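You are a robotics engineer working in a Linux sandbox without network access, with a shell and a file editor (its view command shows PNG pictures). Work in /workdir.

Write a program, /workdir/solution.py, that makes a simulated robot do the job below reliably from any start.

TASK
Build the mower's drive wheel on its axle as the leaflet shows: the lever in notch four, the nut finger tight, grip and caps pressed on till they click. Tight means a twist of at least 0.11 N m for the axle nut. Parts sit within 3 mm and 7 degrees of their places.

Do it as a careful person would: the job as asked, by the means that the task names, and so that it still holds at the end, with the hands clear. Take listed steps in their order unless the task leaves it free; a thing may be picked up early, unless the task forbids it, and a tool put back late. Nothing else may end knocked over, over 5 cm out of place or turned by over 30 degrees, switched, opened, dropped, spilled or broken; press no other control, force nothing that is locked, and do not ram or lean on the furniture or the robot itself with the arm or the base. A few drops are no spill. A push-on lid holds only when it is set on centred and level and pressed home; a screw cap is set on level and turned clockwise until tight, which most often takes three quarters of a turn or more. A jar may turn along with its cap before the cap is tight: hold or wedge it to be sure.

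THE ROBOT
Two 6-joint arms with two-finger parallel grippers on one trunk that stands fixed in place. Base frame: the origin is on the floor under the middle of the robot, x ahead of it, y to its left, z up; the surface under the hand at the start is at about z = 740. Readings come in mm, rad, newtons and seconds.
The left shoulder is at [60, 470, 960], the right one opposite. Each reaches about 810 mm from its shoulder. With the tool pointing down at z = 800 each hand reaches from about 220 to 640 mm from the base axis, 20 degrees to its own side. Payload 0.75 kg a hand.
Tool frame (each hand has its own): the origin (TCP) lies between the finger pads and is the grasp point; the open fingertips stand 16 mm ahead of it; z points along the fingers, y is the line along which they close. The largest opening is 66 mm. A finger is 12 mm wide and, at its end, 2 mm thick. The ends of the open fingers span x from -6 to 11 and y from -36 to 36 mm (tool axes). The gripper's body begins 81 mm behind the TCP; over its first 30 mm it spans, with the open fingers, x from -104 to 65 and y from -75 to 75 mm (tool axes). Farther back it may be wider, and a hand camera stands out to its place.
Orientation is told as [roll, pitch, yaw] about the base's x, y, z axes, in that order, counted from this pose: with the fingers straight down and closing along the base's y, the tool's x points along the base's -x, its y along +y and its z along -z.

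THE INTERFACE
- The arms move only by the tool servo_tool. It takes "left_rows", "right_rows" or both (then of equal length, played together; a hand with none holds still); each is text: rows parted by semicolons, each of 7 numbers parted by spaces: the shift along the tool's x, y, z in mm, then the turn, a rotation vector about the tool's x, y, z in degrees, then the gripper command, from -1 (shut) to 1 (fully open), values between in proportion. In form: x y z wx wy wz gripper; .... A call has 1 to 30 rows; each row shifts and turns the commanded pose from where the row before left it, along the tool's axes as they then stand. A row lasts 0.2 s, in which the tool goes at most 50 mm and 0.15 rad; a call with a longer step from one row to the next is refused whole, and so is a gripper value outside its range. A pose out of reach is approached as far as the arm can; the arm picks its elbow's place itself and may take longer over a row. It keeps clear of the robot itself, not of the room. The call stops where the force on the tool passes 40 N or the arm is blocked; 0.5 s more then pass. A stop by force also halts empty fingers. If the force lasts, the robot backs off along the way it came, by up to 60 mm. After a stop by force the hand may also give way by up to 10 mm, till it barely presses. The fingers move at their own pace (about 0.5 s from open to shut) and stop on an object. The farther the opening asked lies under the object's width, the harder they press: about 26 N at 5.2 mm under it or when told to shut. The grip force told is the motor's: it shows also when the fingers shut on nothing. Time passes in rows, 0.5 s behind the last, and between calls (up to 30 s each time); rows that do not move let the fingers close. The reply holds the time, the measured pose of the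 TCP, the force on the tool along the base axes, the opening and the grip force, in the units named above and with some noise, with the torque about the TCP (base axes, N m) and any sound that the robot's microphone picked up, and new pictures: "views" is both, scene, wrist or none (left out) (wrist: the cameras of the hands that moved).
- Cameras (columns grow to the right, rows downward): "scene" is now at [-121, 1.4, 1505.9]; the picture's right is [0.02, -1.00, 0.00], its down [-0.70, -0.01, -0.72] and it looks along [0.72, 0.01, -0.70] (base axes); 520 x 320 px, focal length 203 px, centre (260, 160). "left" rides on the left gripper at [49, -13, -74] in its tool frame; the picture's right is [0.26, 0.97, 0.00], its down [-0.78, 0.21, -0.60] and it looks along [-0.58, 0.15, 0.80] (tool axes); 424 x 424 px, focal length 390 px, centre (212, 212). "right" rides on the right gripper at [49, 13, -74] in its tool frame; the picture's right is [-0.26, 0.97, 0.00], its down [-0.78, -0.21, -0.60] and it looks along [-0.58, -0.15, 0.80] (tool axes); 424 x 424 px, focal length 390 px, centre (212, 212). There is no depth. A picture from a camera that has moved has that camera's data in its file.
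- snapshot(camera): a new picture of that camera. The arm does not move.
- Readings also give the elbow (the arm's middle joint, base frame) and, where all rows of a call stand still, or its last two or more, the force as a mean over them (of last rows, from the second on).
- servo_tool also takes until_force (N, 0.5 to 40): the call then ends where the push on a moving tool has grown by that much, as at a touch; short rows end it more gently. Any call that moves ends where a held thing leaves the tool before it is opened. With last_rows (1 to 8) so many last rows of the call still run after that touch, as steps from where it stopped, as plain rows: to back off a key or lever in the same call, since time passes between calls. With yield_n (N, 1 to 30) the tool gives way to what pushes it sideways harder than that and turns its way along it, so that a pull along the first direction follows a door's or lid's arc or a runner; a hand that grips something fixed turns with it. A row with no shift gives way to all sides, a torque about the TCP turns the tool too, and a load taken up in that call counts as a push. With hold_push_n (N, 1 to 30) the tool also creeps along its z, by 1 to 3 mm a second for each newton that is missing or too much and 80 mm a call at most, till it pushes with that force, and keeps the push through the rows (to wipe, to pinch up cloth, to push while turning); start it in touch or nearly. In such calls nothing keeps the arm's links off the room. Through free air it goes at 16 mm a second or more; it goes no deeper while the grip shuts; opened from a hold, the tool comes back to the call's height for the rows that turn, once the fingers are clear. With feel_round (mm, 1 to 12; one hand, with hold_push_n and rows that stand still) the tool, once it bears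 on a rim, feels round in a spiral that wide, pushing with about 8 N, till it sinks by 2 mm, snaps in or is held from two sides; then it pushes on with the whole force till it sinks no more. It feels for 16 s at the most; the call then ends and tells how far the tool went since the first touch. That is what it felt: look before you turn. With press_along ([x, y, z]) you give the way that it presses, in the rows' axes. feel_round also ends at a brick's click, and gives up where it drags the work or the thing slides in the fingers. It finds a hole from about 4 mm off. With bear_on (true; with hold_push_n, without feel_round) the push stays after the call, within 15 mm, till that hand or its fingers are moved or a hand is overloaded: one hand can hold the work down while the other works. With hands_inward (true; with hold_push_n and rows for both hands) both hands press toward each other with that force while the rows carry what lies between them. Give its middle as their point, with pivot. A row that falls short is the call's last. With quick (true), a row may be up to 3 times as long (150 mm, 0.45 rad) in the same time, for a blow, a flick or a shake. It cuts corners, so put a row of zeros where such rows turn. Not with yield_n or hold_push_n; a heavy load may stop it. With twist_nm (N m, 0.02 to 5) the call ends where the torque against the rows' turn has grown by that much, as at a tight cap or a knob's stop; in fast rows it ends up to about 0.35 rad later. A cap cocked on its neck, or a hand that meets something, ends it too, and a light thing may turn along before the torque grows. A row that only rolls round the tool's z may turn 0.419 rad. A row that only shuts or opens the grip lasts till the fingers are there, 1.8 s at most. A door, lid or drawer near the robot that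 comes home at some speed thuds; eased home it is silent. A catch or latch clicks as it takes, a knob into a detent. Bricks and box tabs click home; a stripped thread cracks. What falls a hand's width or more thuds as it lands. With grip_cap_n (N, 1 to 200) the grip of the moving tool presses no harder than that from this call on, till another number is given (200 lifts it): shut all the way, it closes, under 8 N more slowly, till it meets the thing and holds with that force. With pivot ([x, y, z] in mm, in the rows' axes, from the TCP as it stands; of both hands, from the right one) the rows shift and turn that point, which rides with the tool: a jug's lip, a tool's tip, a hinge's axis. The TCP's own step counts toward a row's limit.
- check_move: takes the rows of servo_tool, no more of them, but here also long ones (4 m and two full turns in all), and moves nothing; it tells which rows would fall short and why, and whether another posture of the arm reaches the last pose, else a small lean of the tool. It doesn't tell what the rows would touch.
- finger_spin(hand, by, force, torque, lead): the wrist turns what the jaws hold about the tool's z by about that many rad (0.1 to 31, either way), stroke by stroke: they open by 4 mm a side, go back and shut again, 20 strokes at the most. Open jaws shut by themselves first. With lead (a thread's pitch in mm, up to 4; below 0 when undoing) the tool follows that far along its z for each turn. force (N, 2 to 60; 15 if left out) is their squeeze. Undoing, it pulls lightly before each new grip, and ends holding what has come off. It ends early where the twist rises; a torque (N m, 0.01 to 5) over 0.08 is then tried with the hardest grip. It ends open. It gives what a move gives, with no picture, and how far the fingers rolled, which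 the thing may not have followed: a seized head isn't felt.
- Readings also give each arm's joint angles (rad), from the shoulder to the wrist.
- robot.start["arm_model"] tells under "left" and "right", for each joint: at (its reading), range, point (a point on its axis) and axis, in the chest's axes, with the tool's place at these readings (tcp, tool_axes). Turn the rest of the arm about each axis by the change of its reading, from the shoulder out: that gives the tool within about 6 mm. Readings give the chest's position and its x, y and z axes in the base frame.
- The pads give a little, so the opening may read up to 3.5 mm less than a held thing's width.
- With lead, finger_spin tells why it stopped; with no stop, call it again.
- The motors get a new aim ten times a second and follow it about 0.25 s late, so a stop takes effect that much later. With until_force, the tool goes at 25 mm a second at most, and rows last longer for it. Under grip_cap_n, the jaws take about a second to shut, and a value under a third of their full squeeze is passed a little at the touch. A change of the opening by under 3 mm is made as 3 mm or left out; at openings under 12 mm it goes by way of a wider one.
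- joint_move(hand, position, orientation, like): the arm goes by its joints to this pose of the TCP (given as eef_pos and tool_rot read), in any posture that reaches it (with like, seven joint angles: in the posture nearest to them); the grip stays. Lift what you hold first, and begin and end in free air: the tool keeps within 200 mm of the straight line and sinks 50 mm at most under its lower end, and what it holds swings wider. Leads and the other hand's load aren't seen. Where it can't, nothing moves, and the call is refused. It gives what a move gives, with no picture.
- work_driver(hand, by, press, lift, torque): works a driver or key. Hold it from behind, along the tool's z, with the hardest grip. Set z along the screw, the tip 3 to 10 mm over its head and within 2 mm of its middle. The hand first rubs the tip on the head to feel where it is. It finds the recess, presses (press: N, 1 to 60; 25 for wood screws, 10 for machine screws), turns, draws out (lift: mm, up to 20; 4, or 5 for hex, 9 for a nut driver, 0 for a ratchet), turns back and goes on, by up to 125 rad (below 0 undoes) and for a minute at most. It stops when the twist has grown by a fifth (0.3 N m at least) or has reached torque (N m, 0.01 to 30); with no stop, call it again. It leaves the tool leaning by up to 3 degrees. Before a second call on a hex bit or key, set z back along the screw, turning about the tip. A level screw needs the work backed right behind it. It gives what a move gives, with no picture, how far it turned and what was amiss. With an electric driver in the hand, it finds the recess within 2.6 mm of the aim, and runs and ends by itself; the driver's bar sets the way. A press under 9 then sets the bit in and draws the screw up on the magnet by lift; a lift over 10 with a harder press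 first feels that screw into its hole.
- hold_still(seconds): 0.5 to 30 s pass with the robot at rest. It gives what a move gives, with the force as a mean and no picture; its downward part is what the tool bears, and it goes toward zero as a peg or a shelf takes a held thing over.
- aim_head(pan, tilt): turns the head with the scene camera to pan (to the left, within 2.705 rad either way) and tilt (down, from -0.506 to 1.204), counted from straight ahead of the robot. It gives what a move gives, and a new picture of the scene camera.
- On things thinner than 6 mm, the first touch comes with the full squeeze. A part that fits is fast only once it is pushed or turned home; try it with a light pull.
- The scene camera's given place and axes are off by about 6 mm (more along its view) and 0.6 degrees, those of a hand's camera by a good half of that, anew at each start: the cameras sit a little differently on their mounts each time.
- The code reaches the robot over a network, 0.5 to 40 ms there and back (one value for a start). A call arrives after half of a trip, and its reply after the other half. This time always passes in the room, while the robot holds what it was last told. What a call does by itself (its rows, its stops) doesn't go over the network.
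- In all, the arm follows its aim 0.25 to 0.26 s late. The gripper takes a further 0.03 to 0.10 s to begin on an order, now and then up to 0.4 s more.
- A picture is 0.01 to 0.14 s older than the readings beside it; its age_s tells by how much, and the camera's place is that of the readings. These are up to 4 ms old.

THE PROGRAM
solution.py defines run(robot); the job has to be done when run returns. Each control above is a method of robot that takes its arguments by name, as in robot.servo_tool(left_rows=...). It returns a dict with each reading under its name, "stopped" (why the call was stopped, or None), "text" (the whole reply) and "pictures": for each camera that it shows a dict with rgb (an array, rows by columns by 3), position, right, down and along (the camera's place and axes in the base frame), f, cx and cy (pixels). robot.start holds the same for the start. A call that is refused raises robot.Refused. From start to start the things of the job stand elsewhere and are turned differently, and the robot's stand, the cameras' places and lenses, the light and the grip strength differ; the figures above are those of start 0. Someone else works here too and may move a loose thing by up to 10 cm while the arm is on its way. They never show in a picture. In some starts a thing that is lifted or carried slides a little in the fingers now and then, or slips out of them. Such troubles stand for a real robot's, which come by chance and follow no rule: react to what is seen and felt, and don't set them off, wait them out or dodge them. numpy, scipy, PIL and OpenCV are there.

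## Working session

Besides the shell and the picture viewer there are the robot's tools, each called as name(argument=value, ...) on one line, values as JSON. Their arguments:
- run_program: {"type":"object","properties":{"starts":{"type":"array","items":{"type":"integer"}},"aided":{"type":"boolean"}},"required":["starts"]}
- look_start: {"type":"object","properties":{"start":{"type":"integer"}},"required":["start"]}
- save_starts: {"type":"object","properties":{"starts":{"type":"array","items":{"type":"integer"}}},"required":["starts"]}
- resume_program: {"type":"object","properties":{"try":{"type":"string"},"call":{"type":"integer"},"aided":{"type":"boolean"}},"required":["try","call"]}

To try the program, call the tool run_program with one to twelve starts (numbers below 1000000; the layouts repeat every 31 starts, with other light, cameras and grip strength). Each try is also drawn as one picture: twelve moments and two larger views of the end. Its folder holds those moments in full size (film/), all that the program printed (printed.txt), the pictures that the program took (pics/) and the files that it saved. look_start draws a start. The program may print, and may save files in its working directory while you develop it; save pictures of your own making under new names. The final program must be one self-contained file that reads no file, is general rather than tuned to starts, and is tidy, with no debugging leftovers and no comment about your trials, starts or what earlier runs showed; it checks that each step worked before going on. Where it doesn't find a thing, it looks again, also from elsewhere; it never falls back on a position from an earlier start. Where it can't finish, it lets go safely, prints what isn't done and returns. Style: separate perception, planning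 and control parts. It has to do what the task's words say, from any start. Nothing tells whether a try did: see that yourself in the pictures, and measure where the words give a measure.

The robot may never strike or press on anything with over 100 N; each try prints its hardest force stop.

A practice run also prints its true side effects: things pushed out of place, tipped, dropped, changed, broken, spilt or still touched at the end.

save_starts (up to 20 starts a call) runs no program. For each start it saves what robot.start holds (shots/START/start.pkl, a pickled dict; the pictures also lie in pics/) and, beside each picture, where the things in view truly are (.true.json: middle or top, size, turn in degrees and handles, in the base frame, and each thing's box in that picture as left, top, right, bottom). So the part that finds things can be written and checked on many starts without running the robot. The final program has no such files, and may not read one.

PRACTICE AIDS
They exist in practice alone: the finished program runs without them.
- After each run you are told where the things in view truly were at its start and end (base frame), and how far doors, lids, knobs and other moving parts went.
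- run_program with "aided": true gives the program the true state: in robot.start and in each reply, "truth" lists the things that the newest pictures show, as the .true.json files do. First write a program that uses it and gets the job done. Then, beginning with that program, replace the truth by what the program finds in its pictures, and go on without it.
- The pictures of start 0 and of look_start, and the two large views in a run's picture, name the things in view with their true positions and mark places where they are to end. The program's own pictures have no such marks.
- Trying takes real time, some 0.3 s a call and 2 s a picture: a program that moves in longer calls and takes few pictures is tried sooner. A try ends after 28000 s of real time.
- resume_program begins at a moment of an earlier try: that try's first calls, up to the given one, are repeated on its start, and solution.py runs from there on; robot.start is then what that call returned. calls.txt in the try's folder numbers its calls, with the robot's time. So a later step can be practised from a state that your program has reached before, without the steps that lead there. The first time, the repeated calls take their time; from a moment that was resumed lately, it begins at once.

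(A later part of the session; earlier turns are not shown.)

```bash
cd /workdir && cat src/00_head.py src/05_kin.py src/14_things.py src/40_plan.py
```

```text
"""Builds the mower's drive wheel on its axle, step by step as the leaflet shows.

Units are mm, rad and N. Poses are 4 x 4 matrices. The parts of this file:
geometry, shapes, perception, planning, control, and the job itself.
"""
import math
import re
from contextlib import suppress
from dataclasses import dataclass, field, replace
from functools import cache, cached_property, partial

import cv2
import numpy as np
from scipy.linalg import block_diag
from scipy.spatial import ConvexHull, cKDTree

TABLE = 740.0
TURN = 2 * math.pi
UP = np.array([0.0, 0.0, 1.0])
HANDS = ("left", "right")


# ====================================================================== geometry

def norm(v):
    return float(np.linalg.norm(v))


def unit(v):
    v = np.asarray(v, float)
    return v / np.maximum(np.linalg.norm(v, axis=-1, keepdims=True), 1e-12)


def wrap(angle, period=TURN):
    return (angle + period / 2) % period - period / 2


def rotation(vector):
    return cv2.Rodrigues(np.array(vector, float))[0]


def rotvec(R):
    skew = np.array([R[2, 1] - R[1, 2], R[0, 2] - R[2, 0], R[1, 0] - R[0, 1]]) / 2
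    sine, cosine = norm(skew), (np.trace(R) - 1) / 2
    if sine < 1e-4 and cosine < 0:
        return cv2.Rodrigues(np.ascontiguousarray(R))[0].ravel()
    return skew * (math.atan2(sine, cosine) / sine if sine > 1e-12 else 1.0)


def turn_about(axis, angle):
    """Rotations about a coordinate axis, for one angle or an array of them."""
    i, j = (axis + 1) % 3, (axis + 2) % 3
    R = np.zeros(np.shape(angle) + (3, 3))
    R[..., axis, axis] = 1
    R[..., i, i] = R[..., j, j] = np.cos(angle)
    R[..., j, i] = np.sin(angle)
    R[..., i, j] = -R[..., j, i]
    return R


turn_x, turn_y, turn_z = (partial(turn_about, axis) for axis in range(3))


def pose(position=(0, 0, 0), R=np.eye(3)):
    T = np.zeros(np.broadcast_shapes(np.shape(position)[:-1], R.shape[:-2]) + (4, 4))
    T[..., :3, :3], T[..., :3, 3], T[..., 3, 3] = R, position, 1
    return T


def inverse(T):
    return pose(-T[:3, :3].T @ T[:3, 3], T[:3, :3].T)


def carry(T, points):
    shift = T[..., None, :3, 3] if T.ndim > 2 else T[:3, 3]
    return np.asarray(points, float) @ np.swapaxes(T[..., :3, :3], -1, -2) + shift


def nudged(T, step):
    """T shifted by step[:3] and turned about its own origin by step[3:]."""
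    return pose(T[:3, 3] + step[:3], rotation(step[3:]) @ T[:3, :3])


def offset(T, origin):
    """The step that takes the pose origin to T."""
    return np.r_[T[:3, 3] - origin[:3, 3], rotvec(T[:3, :3] @ origin[:3, :3].T)]


def shifted(T, shift):
    return pose(T[..., :3, 3] + shift, T[..., :3, :3])


def heading(T):
    return math.atan2(T[1, 0], T[0, 0])


def angle_between(a, b):
    return math.acos(min(1.0, max(-1.0, float(unit(a) @ unit(b)))))


def swing(a, b):
    """The shortest rotation that takes direction a to direction b."""
    return rotation(unit(np.cross(a, b)) * angle_between(a, b))


def arc(radius, first, last, count, centre=(0, 0)):
    angles = np.radians(np.linspace(first, last, count))
    return np.c_[np.cos(angles), np.sin(angles)] * radius + centre



def grid(*axes):
    """All combinations of the values on some axes, as one flat array per axis."""
    return [values.ravel() for values in np.meshgrid(*axes, indexing="ij")]


def tool_axes(yaw, lean=0.0):
    """Fingers down, closing level; `lean` swings the fingertips toward the heading `yaw`."""
    return turn_z(yaw) @ turn_y(math.pi - lean)


class Linkage:
    """Kinematics of one arm: yaw, two pitch joints and a roll-pitch-roll wrist. Zero points straight up."""

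    def __init__(self, model, chest):
        point, at = np.array(model["point"], float), model["at"]
        self.shoulder = np.round(point[1] + chest)
        upper = point[3] - point[1]
        self.upper, self.fore = norm(upper), norm(point[5] - point[3])
        self.hand = norm(np.array(model["tcp"]) - point[5])
        self.crank = math.atan2(upper[:2] @ unit((point[5] - point[1])[:2]), upper[2]) - at[1]

    def chain(self, q):
        """The tool's pose, and a point on each joint's axis with that axis."""
        q = np.moveaxis(q, -1, 0)
        base = turn_z(q[0])
        fore = base @ turn_y(q[1] + q[2])
        rolled = fore @ turn_z(q[3])
        R = rolled @ turn_y(q[4]) @ turn_z(q[5])
        elbow = self.shoulder + (base @ turn_y(q[1] + self.crank))[..., 2] * self.upper
        wrist = elbow + fore[..., 2] * self.fore
        points = self.shoulder, self.shoulder, elbow, wrist, wrist, wrist
        axes = UP, base[..., 1], base[..., 1], fore[..., 2], rolled[..., 1], R[..., 2]
        return pose(wrist + R[..., 2] * self.hand, R), points, axes

    def tool(self, q):
        return self.chain(q)[0]

    def rates(self, q, point=None):
        """How a point that rides with the tool shifts and turns with each joint."""
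        T, points, axes = self.chain(q)
        point = T[:3, 3] if point is None else point
        return np.vstack([np.cross(axes, point - np.array(points)).T, np.transpose(axes)])

    def joints(self, T, least_bend=0.0):
        """The joint angles for tool poses; beyond reach, those of the arm with the least bend of its elbow."""
        x, y, z = np.moveaxis(T[..., :3, 3] - T[..., :3, 2] * self.hand - self.shoulder, -1, 0)
        out, yaw = np.hypot(x, y), np.arctan2(y, x)
        cosine = (out * out + z * z - self.upper ** 2 - self.fore ** 2) / (2 * self.upper * self.fore)
        bend = np.arccos(np.clip(cosine, -1, math.cos(least_bend)))
        raised = np.arctan2(out, z) - np.arctan2(self.fore * np.sin(bend), self.upper + self.fore * np.cos(bend))
        M = turn_y(-raised - bend) @ turn_z(-yaw) @ T[..., :3, :3]
        return np.stack([yaw, raised - self.crank, bend + self.crank, np.arctan2(M[..., 1, 2], M[..., 0, 2]),
                         np.arccos(np.clip(M[..., 2, 2], -1, 1)), np.arctan2(M[..., 2, 1], -M[..., 2, 0])], -1)

    def bearing(self, point):
        return math.atan2(point[1] - self.shoulder[1], point[0] - self.shoulder[0])


# ====================================================================== the things of the job

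# The fixture's frame: origin on the table under the axle, x toward the middle notch.
PLATE_TOP, PEG_TOP, SHAFT_STEP, SHAFT_TOP, SHOULDER, AXLE_TOP, SHAFT_X = 18.0, 27.1, 51.6, 57.6, 80.0, 95.2, -42.0
PLATE = np.vstack([arc(119.8, -33.7, 33.7, 9), arc(14.0, 42.2, 114.5, 6, (78.4, 71.0)),
                   arc(25.9, 114.5, 245.5, 13, (-48.1, 0)), arc(14.0, -114.5, -42.2, 6, (78.4, -71.0))])
FOOT = oblong(-91.9, 52.2, -61.9, 61.9)
PEGS = arc(107.9, -40, 40, 6)
FIXTURE = Shape(
    Slab(PLATE, 14.5, PLATE_TOP), Slab(FOOT, 0, 5.7, underside=False),
    *(Turned([(4.95, PLATE_TOP), (4.95, 24.7), (3.4, PEG_TOP), (0, PEG_TOP)], peg) for peg in PEGS),
    Turned([(6.2, PLATE_TOP), (6.2, 78.7), (4.9, SHOULDER), (4.9, 93.5), (3.65, AXLE_TOP), (0, AXLE_TOP)]),
    Turned([(5.9, PLATE_TOP), (5.9, 50.2), (4.4, SHAFT_STEP), (4.4, 56.4), (3.5, SHAFT_TOP), (0, SHAFT_TOP)],
           (SHAFT_X, 0), faint=(0,)),
    Turned([(13.7, PLATE_TOP), (13.7, 25.5), (10.5, 25.5), (10.5, PLATE_TOP)], (SHAFT_X, 0), faint=(3,)))
FIXTURE_BULK = [Block(PLATE, PLATE_TOP), Block(FOOT, 10), Round(6.3, AXLE_TOP), Round(6, SHAFT_TOP, (SHAFT_X, 0)),
                Round(13.8, 25.5, (SHAFT_X, 0)), *(Round(5, PEG_TOP, peg) for peg in PEGS)]
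# Beside the fixture stand the leaflet's board and, far to the right, the things of another job.
SURROUNDINGS = [Block(oblong(-230, 230, 275, 450), 275), Block(oblong(620, 1200, -250, 450), 90)]
OWN_STAND = [Block(oblong(-300, 187, -650, 650), 836), Round(65, 1020, (60, 470)), Round(65, 1020, (60, -470))]

OPENING = 66.0
# Cross sections of a finger in the tool's frame: z, the span of x, and the span of y outside the opening.
FINGER = ((16.3, -1.9, 8.2, 0, 1.8), (-40, -21.6, 19.6, 5.2, 25.7), (-50, -25, 23.5, 6, 27), (-62, -25, 23.5, 7, 27))


def finger_shape(opening):
    return Shape(*(Wedge([(x, side * (opening / 2 + y), z) for z, x0, x1, y0, y1 in FINGER
                          for x in (x0, x1) for y in (y0, y1)]) for side in (-1, 1)))


@dataclass(eq=False)
class Kind:
    """A kind of part. Its frame has the origin in the middle of its underside as built in, and z along its bore."""
    name: str
    shape: Shape
    radius: float
    height: float
    level: float              # the height of the edges that show best from above
    tint: tuple               # least and most red, least and most blue, against the table's colour
    width: float              # across the place where it is held
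    low: float                # how far down the fingertips may come
    at: float = 0.0           # where along x it is held
    sides: int = 0            # from how many sides it can be held; 0 for any
    period: float = 0.0       # the least turn about z after which it looks the same; 0 if it is round
    reversible: bool = False
    bulk: list = None

    def __post_init__(self):
        self.bulk = self.bulk or [Round(self.radius, self.height)]

    @property
    def keyed(self):
        return self.period == TURN


@dataclass(eq=False)
class Rest:
    """A way for a part to lie on the table: `frame` is its pose above a point of the table."""
    kind: Kind
    frame: np.ndarray
    shape: Shape
    level: float
    period: float
    bulk: list
    stays: bool = False       # the bulk is a stand's, which stays when the part is taken


def ring(radius, bore, height, chamfer=0.0):
    top = [(radius, height), (bore, height)]
    if chamfer:
        top = [(radius, height - chamfer), (radius - chamfer, height), (bore + chamfer, height), (bore, height - chamfer)]
    return Shape(Turned([(radius, 0), *top, (bore, 0), (radius, 0)], faint=(len(top) + 2,)))


def teeth(count, flank):
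    tooth = np.array([(r, -half) for r, half in flank] + list(flank[::-1]))
    return np.vstack([tooth @ turn_z(TURN * i / count)[:2, :2].T for i in range(count)])


GREY, BRASS = (0.05, 0.45, -0.1, 0.35), (0.2, 0.8, -1.2, -0.2)
LEVER_POST, LEVER_THICKNESS = 133.3, 7.6
LEVER = Kind(
    "height lever",
    Shape(Slab(np.vstack([arc(14.05, 40, 320, 17), arc(9.05, -90, 90, 9, (133.7, 0))]), 0, LEVER_THICKNESS, [(0, 0, 6.5)]),
          Turned([(4.4, LEVER_THICKNESS), (4.4, 24.9), (3.6, 25.7), (0, 25.7)], (LEVER_POST, 0))),
    143, 26, 7.6, GREY, width=18.1, low=1.0, at=20, sides=2, period=TURN,
    bulk=[Round(14, 7.6), Block(oblong(0, 143, -9, 9), 7.6), Round(4.5, 26, (LEVER_POST, 0))])
LEVER_BY_POST = replace(LEVER, width=8.8, low=11, at=LEVER_POST, sides=0)
BUSHING = Kind("bronze bushing", ring(9.87, 6.17, 15.9, 0.7), 10, 16, 16, BRASS, width=20, low=8.5, reversible=True)
SHIELD = Kind(
    "dust shield",
    Shape(Slab(arc(57.1, 0, 352.5, 48), 0, 2, [(SHAFT_X, 0, 10.45), (0, 0, 6.55)]),
          Turned([(10.65, 2), (10.65, 14.6), (6.55, 14.6), (6.55, 0)], faint=(3,))),
    57, 15, 2, GREY, width=21.5, low=4.5, period=TURN, bulk=[Round(57, 2), Round(10.8, 15)])
GRIP = Kind(
    "lever grip",
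    Shape(Turned([(4.4, 19), (4.4, 1.2), (5.6, 0), (10, 0), (11.05, 1.05), (11.05, 24), (7, 28.2), (0, 28.2)], faint=(0,))),
    11, 28, 26, (0.15, 0.8, -2, -0.1), width=22, low=9)
BEARING = Kind(
    "ball bearing",
    Shape(Turned([(13.8, 0), (13.8, 8.5), (11.9, 8.5), (8.85, 8.5), (6.55, 8.5), (6.55, 0), (13.8, 0)], faint=(6,))),
    14, 8.7, 8.5, (0.35, 0.9, -0.1, 0.3), width=28, low=3.5, reversible=True)
BRONZE_WASHER = Kind("bronze washer", ring(11.85, 6.45, 2.9), 12, 3, 3, BRASS, width=24, low=-1.5, reversible=True)
SLEEVE = Kind("spacer sleeve", ring(8.4, 6.45, 19.7), 8.5, 20, 20, (0, 0.33, -0.1, 0.3), width=17, low=9, reversible=True)
GEAR = Kind(
    "pinion gear", Shape(Slab(teeth(14, [(11.3, 1.3), (13.85, 1.25), (15.6, 0.45)]), 0, 13.9, [(0, 0, 6.2)])),
    15.7, 14, 14, GREY, width=31, low=4, period=TURN / 14, reversible=True)
PINION_CAP = Kind(
    "pinion cap", Shape(Turned([(4.5, 6), (4.5, 0), (8.5, 0), (8.5, 7.4), (7.85, 8.5), (0, 8.5)], faint=(0,))),
    8.5, 8.4, 8, (-0.6, 0.2, 0.3, 1.2), width=17, low=1.8)
WHEEL = Kind(
    "drive wheel",
    Shape(Turned([(87, 0), (93, 6), (93, 34), (87, 41), (61.5, 41), (58, 41), (58, 33), (18.65, 33), (18.65, 45),
                  (14.1, 45), (14.1, 39), (8.9, 39), (8.9, 0)], faint=(0, 1, 2, 3, 12))),
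    94, 46, 41, GREY, width=37.3, low=37, bulk=[Round(94, 42, inner=57), Round(94, 35), Round(18.7, 45.5)])
STEEL_WASHER = Kind("steel washer", ring(10.75, 5.65, 2.25), 11, 2.3, 2, GREY, width=22, low=-1, reversible=True)
NUT = Kind("axle nut", Shape(Slab(arc(9.6, 0, 300, 6), 0, 9.8, [(0, 0, 5.25)])), 9.8, 10, 10, BRASS,
           width=17, low=2.5, sides=6, period=TURN / 6, reversible=True)
HUB_CAP = Kind(
    "hub cap", Shape(Turned([(19, 30), (19, 0), (22.9, 0), (22.9, 33.6), (19.9, 36.7), (0, 36.7)], faint=(0,))),
    23, 37, 35, (0.7, 3, -0.4, 0.5), width=46, low=17)


@cache
def upright(kind):
    return Rest(kind, np.eye(4), kind.shape, kind.level, kind.period, kind.bulk)


@cache
def on_side(kind):
    frame = pose((-kind.height / 2, 0, kind.radius), turn_y(math.pi / 2))
    bulk = [Block(oblong(-kind.height / 2, kind.height / 2, -kind.radius, kind.radius), 2 * kind.radius)]
    return Rest(kind, frame, Shape(*kind.shape.solids, frame=frame), kind.radius + 2, TURN, bulk)


def on_stand(kind, neck, peg):
    seat = 14.0
    stand = Turned([(16.9, -seat), (16.9, 3.3 - seat), (neck, 3.3 - seat), (neck, 0), (peg, 0), (peg, 3.7),
                    (peg - 1.05, 5), (0, 5)], faint=(4,))
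    frame = pose(seat * UP)
    return Rest(kind, frame, Shape(stand, *kind.shape.solids, frame=frame), seat + kind.height, 0.0,
                [Round(17, 3.5), Round(neck, seat + 5)], stays=True)


LAID_OUT = [upright(kind) for kind in (WHEEL, SHIELD, LEVER, HUB_CAP, BEARING, GEAR, BUSHING, SLEEVE, PINION_CAP, NUT)]
LAID_OUT += [on_side(GRIP), on_stand(BRONZE_WASHER, 8.1, 5.65), on_stand(STEEL_WASHER, 7.45, 4.7)]


def ways_to_lie(kinds):
    """How parts may lie that have been moved or have fallen."""
    rests = [rest for rest in LAID_OUT if rest.kind in kinds]
    rests += [upright(kind) for kind in (GRIP, BRONZE_WASHER, STEEL_WASHER) if kind in kinds]
    return rests + [on_side(kind) for kind in (BUSHING, SLEEVE, HUB_CAP) if kind in kinds]


@dataclass(eq=False)
class Step:
    """One part of the leaflet, with its seat in the fixture's frame."""
    kind: Kind
    seat: np.ndarray
    ledges: tuple             # the heights of its underside at which it meets something unless it is well centred
    key: float = None         # the height at which it meets something unless it is turned right
    tamp: float = None        # the opening with which the fingertips press on its top
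    short: float = 0.0        # how far above its seat the fingers have to let it go
    clicks: bool = False

    @property
    def depth(self):
        return self.ledges[0] - self.seat[2, 3]


NOTCH_FOUR = turn_z(math.radians(-16))
ON_AXLE, ON_SHAFT = (AXLE_TOP, SHOULDER), (SHAFT_TOP, SHAFT_STEP)
STEPS = [
    Step(LEVER, pose((0, 0, PLATE_TOP), NOTCH_FOUR), ON_AXLE, key=PEG_TOP),
    Step(BUSHING, pose((SHAFT_X, 0, PLATE_TOP)), ON_SHAFT, tamp=14),
    Step(SHIELD, pose((0, 0, 26)), ON_AXLE, key=34),
    Step(GRIP, pose(NOTCH_FOUR @ (LEVER_POST, 0, 26)), (44,), tamp=0, clicks=True),
    Step(BEARING, pose((0, 0, 41)), ON_AXLE, tamp=18),
    Step(BRONZE_WASHER, pose((SHAFT_X, 0, 34)), ON_SHAFT),
    Step(SLEEVE, pose((0, 0, 50)), ON_AXLE, tamp=14),
    Step(GEAR, pose((SHAFT_X, 0, 37)), ON_SHAFT, tamp=16),
    Step(PINION_CAP, pose((SHAFT_X, 0, SHAFT_STEP)), (SHAFT_TOP,), tamp=0, clicks=True),
    Step(WHEEL, pose((0, 0, 31)), (AXLE_TOP, 70), key=45),
    Step(BEARING, pose((0, 0, 70)), ON_AXLE, tamp=18, short=3.5),
    Step(STEEL_WASHER, pose((0, 0, 80)), (AXLE_TOP,), short=2.0),
    Step(NUT, pose((0, 0, 82)), (AXLE_TOP,)),
    Step(HUB_CAP, pose((0, 0, 64)), (76,), tamp=0, clicks=True),
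]


# ====================================================================== planning: room and reach

LEAST_BEND = 0.2
JOINT_LOW = np.array([-2.1, -1.3, LEAST_BEND + 0.21, -2.4, 0.2, -3.0])
JOINT_HIGH = np.array([2.1, 1.5, 2.85, 2.4, 2.15, 3.0])
JOINT_RESERVE = np.array([0.1, 0.1, 0.15, 0.2, 0.1, 0.15])
JOINT_ARMS = np.array([600, 600, 500, 330, 330, 300])


def rim_points(x0, x1, y0, y1, z, spacing):
    corners = np.array(oblong(x0, x1, y0, y1), float)
    sides = [np.linspace(a, b, math.ceil(norm(b - a) / spacing), endpoint=False)
             for a, b in zip(corners, np.roll(corners, -1, 0))]
    return np.c_[np.vstack(sides), np.full(sum(map(len, sides)), z)]


def hand_points(opening):
    """Points on the gripper in the tool's frame, and the room that each is to keep."""
    table = np.array(FINGER + ((-80, -25, 23.5, 7, 42),))[::-1]
    finger = np.vstack([rim_points(*(np.interp(z, table[:, 0], column) for column in table.T[1:]), z, spacing)
                        for z, spacing in ((16.3, 4), (11, 5), (4, 6), (-5, 8), (-16, 10), (-28, 12), (-40, 12),
                                           (-52, 12), (-66, 14), (-80, 14))]) + (0, opening / 2, 0)
    body = [rim_points(-35, 35, -75, 75, z, 16) for z in (-81, -120)]
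    body += [rim_points(-104, -60, -24, 24, -81, 15), rim_points(-104, -60, -24, 24, -135, 24),
             rim_points(36, 65, -28, 28, -62, 15), rim_points(36, 65, -28, 28, -92, 28),
             rim_points(-40, 40, -40, 40, -200, 40)]
    points = np.vstack([finger, finger * (1, -1, 1), *body])
    return points, np.interp(-points[:, 2], (-16.3, 0, 40, 80), (0, 1.5, 4, 7))


def finger_points(opening, spare):
    """Points that lie `spare` outside the fingers' ends, and the room that each is to keep."""
    table = np.array(FINGER)[::-1]
    rims = []
    for z in (16.3, 8, -4):
        x0, x1, y0, y1 = (np.interp(z, table[:, 0], column) for column in table.T[1:])
        rims.append(rim_points(x0 - spare, x1 + spare, y0, y1 + spare, z - 0.6 * spare, 5))
    finger = np.vstack(rims) + (0, opening / 2, 0)
    return np.vstack([finger, finger * (1, -1, 1)]), np.zeros(2 * len(finger))


def clearance(poses, points, room, obstacles):
    """For each pose, the least gap of the points to the table and the obstacles, less the room they keep."""
    placed = carry(poses, points)
    least = (placed[..., 2] - TABLE - room).min(-1)
    low, high = placed.reshape(-1, 3).min(0) - 30, placed.reshape(-1, 3).max(0) + 30
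    for thing in obstacles:
        if thing.top > low[2] and np.all((thing.at > low[:2] - thing.radius) & (thing.at < high[:2] + thing.radius)):
            least = np.minimum(least, (thing.gaps(placed) - room).min(-1))
    return least


def in_reach(q, reserve=1.0):
    return ((q > JOINT_LOW + reserve * JOINT_RESERVE) & (q < JOINT_HIGH - reserve * JOINT_RESERVE)).all(-1)


def strain(q):
    """How awkward a posture is: a stretched elbow, a straight wrist, joints near their ends."""
    return (np.maximum(0, 0.9 - q[..., 2]) * 3 + np.maximum(0, 0.6 - q[..., 4]) * 3
            + np.maximum(0, abs(q[..., 5]) - 2.2) + 0.15 * abs(q[..., 3]))


def viewpoints(gauge, target, distances, obstacles):
    """Postures whose camera sees the target between the open fingers, and how far off plumb each looks at it."""
    turn, lean, distance = grid(np.radians(np.arange(-150, 151, 15)), np.radians(np.arange(-35, 41, 7.5)), distances)
    R = tool_axes(gauge.linkage.bearing(target) + turn, lean)
    eye = gauge.mount[:3, 3]
    sight = unit((0, 0, 8) - eye)
    poses = pose(target - R @ eye - R @ sight * distance[:, None], R)
    q = gauge.linkage.joints(poses)
    good = in_reach(q)
    if good.any():
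        good[good] = clearance(poses[good], *hand_points(OPENING), obstacles) > 12
    return q[good], np.arccos(-(R @ sight)[good, 2]), distance[good]


def spread_out(postures, first, count):
    """Postures as unlike each other as can be, in an order that keeps the way short."""
    chosen = [first]
    while len(chosen) < count:
        apart = np.linalg.norm((postures[:, None] - np.array(chosen)) * (2, 2, 2, 1, 1.5, 0.7), axis=-1).min(1)
        chosen.append(postures[np.argmax(apart)])
    tour = [chosen.pop(0)]
    while chosen:
        tour.append(chosen.pop(int(np.argmin([abs((q - tour[-1]) * JOINT_ARMS).max() for q in chosen]))))
    return tour


def eased(length, step):
    """Shares of a way, from rest to rest, with no step longer than `step`."""
    count = max(1, math.ceil(length / step))
    speeds = np.minimum(1, (np.minimum(np.arange(count + 2), np.arange(count + 2)[::-1]) + 1) / 2)
    return np.cumsum(speeds) / speeds.sum() if count > 1 else np.array([1.0])


def joint_line(start, goal, step):
    return start + (goal - start) * eased(abs((goal - start) * JOINT_ARMS).max(), step)[:, None]


def straight_line(linkage, start, goal, step):
    change = offset(goal, start)
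    shares = eased(max(norm(change[:3]), norm(change[3:]) * 200), step)
    return linkage.joints(np.array([nudged(start, change * share) for share in shares]), LEAST_BEND)


def route(linkage, start, goal, points, room, obstacles, step=40.0):
    """Joint angles from one posture to another: straight up as far as needed, across, and straight down."""
    ends = linkage.tool(np.array([start, goal]))
    needed = min(14.0, clearance(ends, points, room, obstacles).min() - 2)
    far = norm(ends[1, :2, 3] - ends[0, :2, 3]) > 120
    least = np.maximum(0, TABLE + 58 - carry(ends, points)[..., 2].min(1)) * far
    for height in (0, *(TABLE + np.arange(50, 330, 25))):
        rises = np.maximum(least, height - ends[:, 2, 3])
        if height and np.all(rises == least):
            continue
        over = shifted(ends, rises[:, None] * UP)
        across = linkage.joints(over, LEAST_BEND)
        if clearance(linkage.tool(joint_line(*across, 12)), points, room, obstacles).min() > needed:
            break
    legs = [straight_line(linkage, ends[0], over[0], step * 0.6)] if rises[0] > 1 else []
    legs.append(joint_line(*across, step))
    if rises[1] > 1:
        legs.append(straight_line(linkage, over[1], ends[1], step * 0.6))
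    return np.vstack(legs)
```

```bash
cd /workdir && cat src/45_grasp.py src/50_arm.py
```

```text
def lookouts(gauge, obstacles):
    """Postures from which to search the table, with their cameras' poses."""
    bearing, out, turn, lean = grid(np.radians(np.arange(-80, 81, 10)), np.arange(200, 561, 60),
                                    np.radians([-60, -30, 0, 30, 60]), np.radians([-30, -15, 0]))
    places = gauge.linkage.shoulder * (1, 1, 0) + np.c_[out * np.cos(bearing), out * np.sin(bearing), 0 * out + TABLE + 215]
    poses = pose(places, tool_axes(bearing + turn, lean))
    q = gauge.linkage.joints(poses)
    good = in_reach(q) & (abs(places[:, 1]) < 620)
    good[good] = clearance(poses[good], *hand_points(OPENING), obstacles) > 20
    return q[good], poses[good] @ gauge.mount


class SearchPlan:
    """Chooses one view after another, each the one that shows most of what is still unseen.

    When all has been seen, a new round begins from other postures.
    """

    def __init__(self, gauges, cells, worth, obstacles):
        self.cells, self.worth, self.round = cells, worth, 0
        self.unseen = np.ones(len(cells), bool)
        self.options = [(side, q, camera) for side, gauge in zip(HANDS, gauges)
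                        for q, camera in zip(*lookouts(gauge, obstacles))]
        self.sides = np.array([side for side, _, _ in self.options])
        self.postures = np.array([q for _, q, _ in self.options])
        sights = {side: gauge.open_hand() for side, gauge in zip(HANDS, gauges)}
        self.shows = np.array([in_good_sight(camera, sights[side], cells) for side, _, camera in self.options])

    def left(self):  #D
        return self.round, int(self.unseen.sum())  #D

    def gain(self, view):
        return (in_good_sight(view.camera, view, self.cells) & self.unseen) @ self.worth

    def tick_off(self, view):
        self.unseen &= ~in_good_sight(view.camera, view, self.cells)

    def next_view(self, side, joints):
        gains = self.shows @ (self.worth * self.unseen)
        if gains.max() < 2.5 * self.worth.min():
            self.round += 1
            self.unseen[:] = True
            gains = self.shows @ self.worth
        if self.round > 1:
            return None
        way = np.where(self.sides == side, abs((self.postures - joints) * JOINT_ARMS).max(1), 1500 if side else 0)
        best = int(np.argmax(gains / (1 + way / 1200 + 0.1 * strain(self.postures))))
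        self.shows[(self.sides == self.sides[best]) & (abs(self.postures - self.postures[best]).max(1) < 0.3)] = False
        return self.options[best][:2]


# ====================================================================== planning: grasps and moves

GRASP_TURNS, GRASP_LEANS = np.radians(np.arange(0, 360, 15)), np.radians(np.arange(-180, 180, 7.5))
FINGER_GAP = 6.0
SET_DOWN_COST = 4.0


def fingertip(lean):
    """The point of the fingers' ends that is laid on a part's axis, and how far above their lowest corner it is."""
    sine = np.sin(lean)
    aside, back = 3.0 * np.clip(sine / 0.45, -1, 1), 4.0 * np.clip((abs(sine) - 0.7) / 0.3, 0, 1)
    return np.stack([3.15 + aside, 0 * sine, 16.3 - back], -1), (5.05 - abs(aside)) * abs(sine)


def grasp(kind, turn, lean):
    """The tool's pose in the frame of the part that it holds."""
    tip, above = fingertip(lean)
    height = kind.height / 2 + (kind.low + above - kind.height / 2) * np.clip(2 * np.cos(lean), -1, 1)
    return pose(np.stack([kind.at + 0 * height, 0 * height, height], -1), tool_axes(turn, lean)) @ pose(-tip)


def pose_costs(linkage, tools, opening, obstacles, lift, lenient=False):
    """What it costs to stand at each tool pose and to rise from it by `lift`; infinite where that can't be done.

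    Plans keep some reserve, which is given up (`lenient`) once the part is in the fingers.
    """
    costs = np.full(tools.shape[:-2], np.inf)
    low, high = linkage.joints(tools), linkage.joints(shifted(tools, lift * UP))
    reserve = 0.0 if lenient else 1.0
    good = in_reach(low, reserve) & in_reach(high, reserve) & (abs(low - high).max(-1) < 1.1 - 0.2 * reserve)
    good &= (abs(tools[..., 2, 1]) < 0.25 - 0.13 * reserve) & (tools[..., 2, 2] < -0.36 - 0.14 * reserve)
    if good.any():
        points, room = hand_points(opening)
        tight = clearance(tools[good], points, room, obstacles)
        wide = clearance(tools[good], points[room > 3], room[room > 3], obstacles)
        cramped = sum(cost * (clearance(tools[good], *finger_points(opening, spare), obstacles) < 0)
                      for spare, cost in ((2, 4), (4, 1.5), (7, 0.4)))
        lean, slant = np.arccos(-tools[good][:, 2, 2]), np.arccos(-tools[good][:, 2, :3] @ unit((-46, 0, 88)))
        costs[good] = np.where(tight > 2.5 * reserve - 2.5, np.maximum(strain(low[good]), strain(high[good])) * 0.5 + 2 * lean ** 2
                               + 0.4 * slant ** 2 + np.maximum(0, 1 - wide / 10) + cramped + np.maximum(0, -tight), np.inf)
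    return costs


@dataclass(eq=False)
class Station:
    """A pose of a part, with each arm's cost for each grasp of it there."""
    hold: Kind
    pose: np.ndarray
    costs: np.ndarray
    rest: Rest = None


def station(linkages, hold, T, obstacles, lift, rest=None):
    turn, lean = np.meshgrid(GRASP_TURNS, GRASP_LEANS, indexing="ij")
    tools = shifted(T @ grasp(hold, turn, lean), max(0, 0.3 - hold.low) * UP * (T[2, 3] < TABLE + 1))
    costs = np.array([pose_costs(linkage, tools, hold.width + 2 * FINGER_GAP, obstacles, lift) for linkage in linkages])
    if hold.sides:
        costs[:, abs(wrap(GRASP_TURNS, TURN / hold.sides)) > 0.01] = np.inf
    return Station(hold, T, costs, rest)


def link(source, target):
    """The cost of the best single carry between two stations, with its arm and grasp."""
    total = source.costs + (target.costs if source.hold.keyed else target.costs.min(1, keepdims=True))
    best = np.unravel_index(np.argmin(total), total.shape)
    return total[best], best


@dataclass
class Move:
    """One carry of a part: to its seat, or, with a `rest`, to a place on the table from which it is taken anew."""
    cost: float
    side: str
    hold: Kind
    frame: np.ndarray         # the part as it is to be built in, in the frame in which it was seen
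    grasp: np.ndarray
    target: np.ndarray
    rest: Rest = None


def free_places(bench, rest, obstacles, count):
    """Poses for a part on free table, spread over the stretch where the arms work."""
    middle = rest.bulk[len(rest.bulk) // 2].at
    outline = footprint(rest.bulk, 14, 12.0)
    known = cKDTree(bench.cells[bench.is_table, :2])
    cells = bench.cells[bench.is_table & (abs(bench.cells[:, 1]) < 480) & (bench.cells[:, 0] < 660)]
    turns = np.arange(8) * TURN / 8 if rest.period == TURN else np.zeros(1)
    poses = (pose(cells[:, None], turn_z(turns)) @ pose((*-middle, 0))).reshape(-1, 4, 4)
    placed, middles = carry(poses, outline), np.repeat(cells, len(turns), axis=0)
    room = np.min([bulk.gaps(placed).min(-1) for bulk in obstacles], axis=0)
    on_table = (known.query(placed[..., :2])[0] < bench.CELL).all(-1)
    worth, chosen = np.where(on_table & (room > 0), np.minimum(room, 50), -np.inf), []
    for side in np.resize((0, 0, -1, 0, 0, 1) if count > 12 else (0, -1, 1), count):
        best = np.argmax(worth - 0.2 * np.linalg.norm(middles - (380, 260 * side, TABLE), axis=1))
        away = np.linalg.norm(middles - middles[best], axis=1)
        chosen += list(poses[(away < 1) & np.isfinite(worth)])
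        worth[away < 55] = -np.inf
    return chosen


def sources_of(linkages, part, hold, obstacles):
    """The stations at which a part can be taken as it lies; a grasp that has failed on it costs more."""
    frames = [np.eye(4)] + [pose(hold.height * UP, turn_x(math.pi))] * (hold.reversible and part.lying)
    sources = [station(linkages, hold, part.pose @ frame, obstacles, 40) for frame in frames]
    for source in sources:
        axes = source.pose[:3, :3] @ tool_axes(*np.meshgrid(GRASP_TURNS, GRASP_LEANS, indexing="ij"))
        for side, failed in part.failed_grasps:
            source.costs[HANDS.index(side)] += 3 * ((axes * failed).sum((-1, -2)) > 2.75)
    return sources


def next_move(linkages, bench, part, step, keep_off=()):
    """The first carry of the cheapest way to bring a part to its seat; None if there is none.

    With `keep_off`, the way leads by a place on the table that is clear of those bulks.
    """
    kind, obstacles = part.kind, bench.obstacles()
    others = bench.obstacles(part) + (part.bulk if part.rest.stays else []) + list(keep_off)
    seat = shifted(bench.fixture.pose @ bench.seat(step), step.short * UP)
    goal = station(linkages, kind, seat, others + [bulk.placed(seat) for bulk in kind.bulk], step.depth + 16)
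    holds = [kind] + [LEVER_BY_POST] * (kind is LEVER)
    sources = [source for hold in holds for source in sources_of(linkages, part, hold, obstacles)]
    ways = [(*link(source, goal), source, goal) for source in sources if source.hold is kind and not keep_off]
    if all(way[0] > SET_DOWN_COST + 2 for way in ways):
        stops = [{hold: station(linkages, hold, T @ rest.frame, others + [bulk.placed(T) for bulk in rest.bulk], 40, rest)
                  for hold in holds}
                 for rest in [upright(kind)] + [on_side(kind)] * part.lying
                 for T in free_places(bench, rest, others, 9 if rest.period == TURN else 24)]
        onward = [link(stop[kind], goal)[0] for stop in stops]
        ready = [(stops[i], onward[i]) for i in np.argsort(onward)[:10]]
        for stop, cost in zip(stops, onward):
            cost = min(cost, *(link(stop[hold], then[hold])[0] + SET_DOWN_COST + last
                               for then, last in ready for hold in holds))
            for source in sources:
                first, how = link(source, stop[source.hold])
                ways.append((first + SET_DOWN_COST + cost, how, source, stop[source.hold]))
    ways = [way for way in ways if np.isfinite(way[0])]
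    if not ways:
        return None
    cost, (arm, turn, lean), source, target = min(ways, key=lambda way: way[0])
    return Move(cost, HANDS[arm], source.hold, inverse(part.pose) @ source.pose,
                grasp(source.hold, GRASP_TURNS[turn], GRASP_LEANS[lean]), target.pose, target.rest)


def in_the_way(linkages, bench, part, coming):
    """Whether some bulks that are to come would cover a part, or make it hard to take."""
    outline = carry(part.mark.pose, footprint(part.rest.bulk, 0, 8.0))
    gap = min(bulk.gaps(outline).min() for bulk in coming)
    if not 4 < gap < 90:
        return gap <= 4
    now, then = (station(linkages, part.kind, part.pose, bench.obstacles() + more, 40).costs.min() for more in ([], coming))
    return then > now + 2


def best_turn(linkage, kind, target, held, obstacles, lift):
    """The target pose of a held part, turned about its own axis to suit the arm; None if no turn does."""
    turns = np.zeros(1) if kind.keyed else np.radians(np.arange(0, 360, 5))
    targets = target @ pose(R=turn_z(turns))
    own = [bulk.placed(target) for bulk in kind.bulk] if target[2, 2] > 0.9 else []
    costs = pose_costs(linkage, shifted(targets @ inverse(held), 2 * UP), kind.width + FINGER_GAP, obstacles + own, lift,
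                       lenient=True)
    return targets[np.argmin(costs)] if np.isfinite(costs.min()) else None


def held_points(kind, held):
    """Points on a held part in the tool's frame."""
    under = footprint(kind.bulk, 0, 10.0)
    return carry(held, np.vstack([under, under[::3] + min(kind.height, kind.bulk[0].top) * UP]))


# ====================================================================== control: the arms

class Trouble(Exception):
    """A step did not work out; the message says what was seen or felt."""


def read_pose(reading, side):
    roll, pitch, yaw = reading[side + "_tool_rot"]
    return pose(reading[side + "_eef_pos"], turn_z(yaw) @ turn_y(pitch) @ turn_x(roll) @ turn_y(math.pi))


class Arm:
    """One arm. Poses are true ones: the readings corrected by the gauge.

    The joints sag and stop short of their aim, so each aim is led by a margin, which is refined as the arm moves.
    They are also soft, so a force is made by aiming beyond where they stand.
    """

    # Per joint: a fixed share, and a share for each mm by which the hand's weight hangs out from the joint.
    SAG = np.array([[0, -2, 6.5, 0, 0, 0], [0, 0.054, 0, 0.052, 0.063, 0]]) / 1000
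    SLACK = np.array([[2.6, 5.9, 7.5, 2.3, 3.4, 3.5], [0, 0.028, 0, 0.03, 0.009, 0]]) / 1000
    STIFFNESS = np.array([140, 300, 350, 75, 250, 50]) * 1000.0

    def __init__(self, rig, side):
        self.rig, self.side = rig, side
        start = rig.reading
        self.linkage = Linkage(start["arm_model"][side], np.array(start["chest position"]))
        self.aim = read_pose(start, side)
        self.gauge = Gauge(self.linkage, self.aim, start["pictures"][side])
        self.learnt = np.zeros((2, 6))
        self.way = np.zeros(6)
        self.opening, self.stop = OPENING, None

    @property
    def read_joints(self):
        return self.linkage.joints(read_pose(self.rig.reading, self.side))

    @property
    def joints(self):
        return self.read_joints + self.gauge.trim

    @property
    def tool(self):
        return self.linkage.tool(self.joints)

    @property
    def width(self):
        return float(self.rig.reading[self.side + "_gripper_width"])

    @property
    def load(self):
        """How hard the tool presses down."""
        reading = self.rig.reading
        return float((reading.get(self.side + "_mean force") or reading[self.side + "_contact_force"])[2])

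    def view(self):
        """What the hand's camera shows now."""
        if self.side not in self.rig.reading.get("pictures", {}):
            self.play([], 1, picture=True)
        return HandView(self.rig.reading["pictures"][self.side], self.gauge, self.read_joints, self.width)

    def margins(self, q, way):
        """How far the aim has to lead each joint that goes down (-1), up (1) or is to bear no force (0)."""
        overhang = -self.linkage.rates(q, carry(self.linkage.tool(q), (0, 0, -110)))[2]
        slack = self.SLACK[0] + self.SLACK[1] * abs(overhang) + (self.learnt[1] - self.learnt[0]) / 2
        return self.learnt.mean(0) - self.SAG[0] - self.SAG[1] * overhang + way * slack

    def sync(self):
        """Aims the arm at where it stands; needed wherever the rows sent so far don't tell its aim."""
        self.aim = self.linkage.tool(self.read_joints + self.margins(self.joints, 0))
        self.way = np.zeros(6)
        R = self.aim[:3, :3] @ turn_y(math.pi)
        angles = [math.atan2(R[2, 1], R[2, 2]), -math.asin(R[2, 0]), math.atan2(R[1, 0], R[0, 0])]
        before, n = self.tool, _N[0]  #D
        with suppress(self.rig.robot.Refused):
            self.rig.call("joint_move", hand=self.side, position=self.aim[:3, 3].tolist(), orientation=angles,
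                          like=list(self.rig.reading[self.side + "_joint angles"]))
        note("    sync", "REFUSED" if n == _N[0] else "", offset(self.tool, before)[:3])  #D

    def send(self, aims, **options):
        rows = []
        for aim in aims:
            step = inverse(self.aim) @ aim
            numbers = np.r_[step[:3, 3], np.degrees(rotvec(step[:3, :3])), 2 * self.opening / OPENING - 1]
            rows.append(" ".join(f"{n:.4f}" for n in numbers))
            self.aim = aim
        self.stop = self.rig.call("servo_tool", **{self.side + "_rows": ";".join(rows)}, **options)["stopped"]
        if self.stop or "feel_round" in options:
            self.sync()
        return not self.stop

    def play(self, aims, rest=0, picture=False, **options):
        """Sends the aims as rows, then `rest` rows that stand still. True unless the robot stopped the move."""
        steps, last = [], self.aim
        for aim in aims:
            step = offset(aim, last)
            count = max(1, math.ceil(max(norm(step[:3]) / 48, norm(step[3:]) / 0.145)))
            steps += [nudged(last, step * (i + 1) / count) for i in range(count)]
            last = aim
        steps += [last] * rest
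        for first in range(0, len(steps), 30):
            views = {"views": "wrist"} if picture and first + 30 >= len(steps) else {}
            if not self.send(steps[first:first + 30], **views, **options):
                return False
        return True

    def follow(self, goals, free=True, picture=False, **options):
        """Takes the joints through the goals. In free air the margins are refined by where they end."""
        start = reached = self.joints
        aims, margin = [], self.linkage.joints(self.aim) - self.read_joints
        for goal in goals:
            moves = abs(goal - reached) > 0.0009
            self.way = np.where(moves, np.sign(goal - reached), self.way)
            reached = np.where(moves, goal, reached)
            margin = np.where(moves | (self.way == 0), self.margins(reached, self.way), margin)
            aims.append(self.linkage.tool(reached - self.gauge.trim + margin))
        if not self.play(aims, 2 if picture else 1, picture, **options):
            return False
        MOVES.append((self.side, self.linkage.joints(self.aim), self.read_joints, self.way.copy(), reached - start, reached - self.joints, free, _N[0]))  #D
        if free:
            miss = np.clip(reached - self.joints, -0.012, 0.012) * (reached != start)
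            self.learnt += miss * np.array([np.where(self.way < 0, 0.35, 0.1), np.where(self.way > 0, 0.35, 0.1)])
            self.learnt = np.clip(self.learnt, -0.02, 0.02)
        return True

    def slide(self, goal, step=12.0, **options):
        return self.follow(straight_line(self.linkage, self.tool, goal, step), **options)

    def aims_at(self, point, height):
        """Where a point of the tool would come to at that height, if the shoulder joint alone lowered it."""
        place = carry(self.tool, point)
        way = self.linkage.rates(self.joints, place)[:3, 1]
        return place + way * (height - place[2]) / way[2]

    def line_up(self, point, target, tolerance, turn=None, rounds=6):
        """Brings a point of the tool onto the line along which it will dip to the target.

        This is left to the wrist, whose joints move in the finest steps. `turn` tells how far the tool is
        yet to turn about the vertical.
        """
        for _ in range(rounds):
            miss = np.r_[target - self.aims_at(point, target[2]), 0, 0, turn() if turn else 0]
            note("    line up", miss[:2], miss[5] * 57)  #D
            if norm(miss[:2]) < tolerance and abs(miss[5]) < 0.006:
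                break
            rates = self.linkage.rates(self.joints, carry(self.tool, point))
            care = weights(0.2, 0.2, 1.5, 0.01, 0.01, 0.002 if turn else 0.01)
            coarse = max(0.0004, 0.0003 * norm(miss) ** 2)
            change = np.linalg.solve(rates.T @ care @ rates + weights(coarse, coarse, coarse, 0.03, 0.03, 0.03),
                                     rates.T @ care @ miss)
            if self.load > 9 or not self.follow([self.joints + change * 0.5, self.joints + change]):
                break

    def dip(self, point, height, **options):
        """Takes a point of the tool to a height by the shoulder joint alone: its way is then exact, however it jerks."""
        place = carry(self.tool, point)
        angle = (height - place[2]) / self.linkage.rates(self.joints, place)[2, 1]
        shares = eased(abs(height - place[2]), 3.0)
        return self.follow(self.joints + np.outer(shares, (0, angle, 0, 0, 0, 0)), **options)

    def feel(self, width, force=4.0):
        """Sinks straight down till the tool bears, feels round for a way on, and sinks till it bears again."""
        lower = self.linkage.joints(shifted(self.tool, -25 * UP)) - self.gauge.trim
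        down = unit(self.linkage.tool(lower)[:3, 3] - self.linkage.tool(self.read_joints)[:3, 3]) @ self.aim[:3, :3]
        self.send([self.aim] * 3, hold_push_n=force, feel_round=width, press_along=down.tolist())

    def push(self, point, force, rows=5, rest=2):
        """Leans on what a point of the tool touches, with about this force beyond the friction."""
        give = self.linkage.rates(self.joints, carry(self.tool, point))[:3].T @ force / self.STIFFNESS
        goal = self.read_joints + give + self.margins(self.joints, np.clip(give / 0.004, -1, 1))
        self.way = np.zeros(6)
        return self.play(self.linkage.tool(np.linspace(self.linkage.joints(self.aim), goal, rows + 1)[1:]), rest)

    def press(self, point, force, done, along=-UP):
        """Presses down harder and harder, till `done` says so or the force is felt."""
        asked = 0.0
        for _ in range(9):
            if done() or self.load > force - 1.5:
                break
            asked = min(1.7 * force, asked + np.clip(0.8 * (force - self.load), 2, 7))
            pressed = self.push(point, asked * along, rows=4, rest=3)
            PUSHES.append((self.side, self.linkage.joints(self.aim) - self.read_joints - self.margins(self.joints, 0), self.read_joints, self.rig.reading, asked, pressed))  #D
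            note("    press", round(asked), carry(self.tool, point), np.array(self.rig.reading[self.side + "_contact_force"]), self.load, self.rig.clicks)  #D
            if not pressed:
                break

    def relax(self):
        """Takes all push off the tool, leaving it where it is."""
        for _ in range(2):
            start = self.joints
            self.push((0, 0, 0), np.zeros(3), rows=3, rest=0)
            if abs(self.joints - start).max() < 0.004:
                break

    def set_opening(self, opening):
        self.opening = float(np.clip(opening, 0, OPENING))
        self.play([], 2)


class Rig:
    """The robot with its newest reading."""

    def __init__(self, robot):
        self.robot, self.reading = robot, robot.start
        self.arms = {side: Arm(self, side) for side in HANDS}
        self.clicks = 0

    def call(self, name, **arguments):
        self.reading = getattr(self.robot, name)(**arguments)
        self.clicks += bool(re.search("heard:.*(snap|click)", self.reading["text"]))
        return self.reading
```

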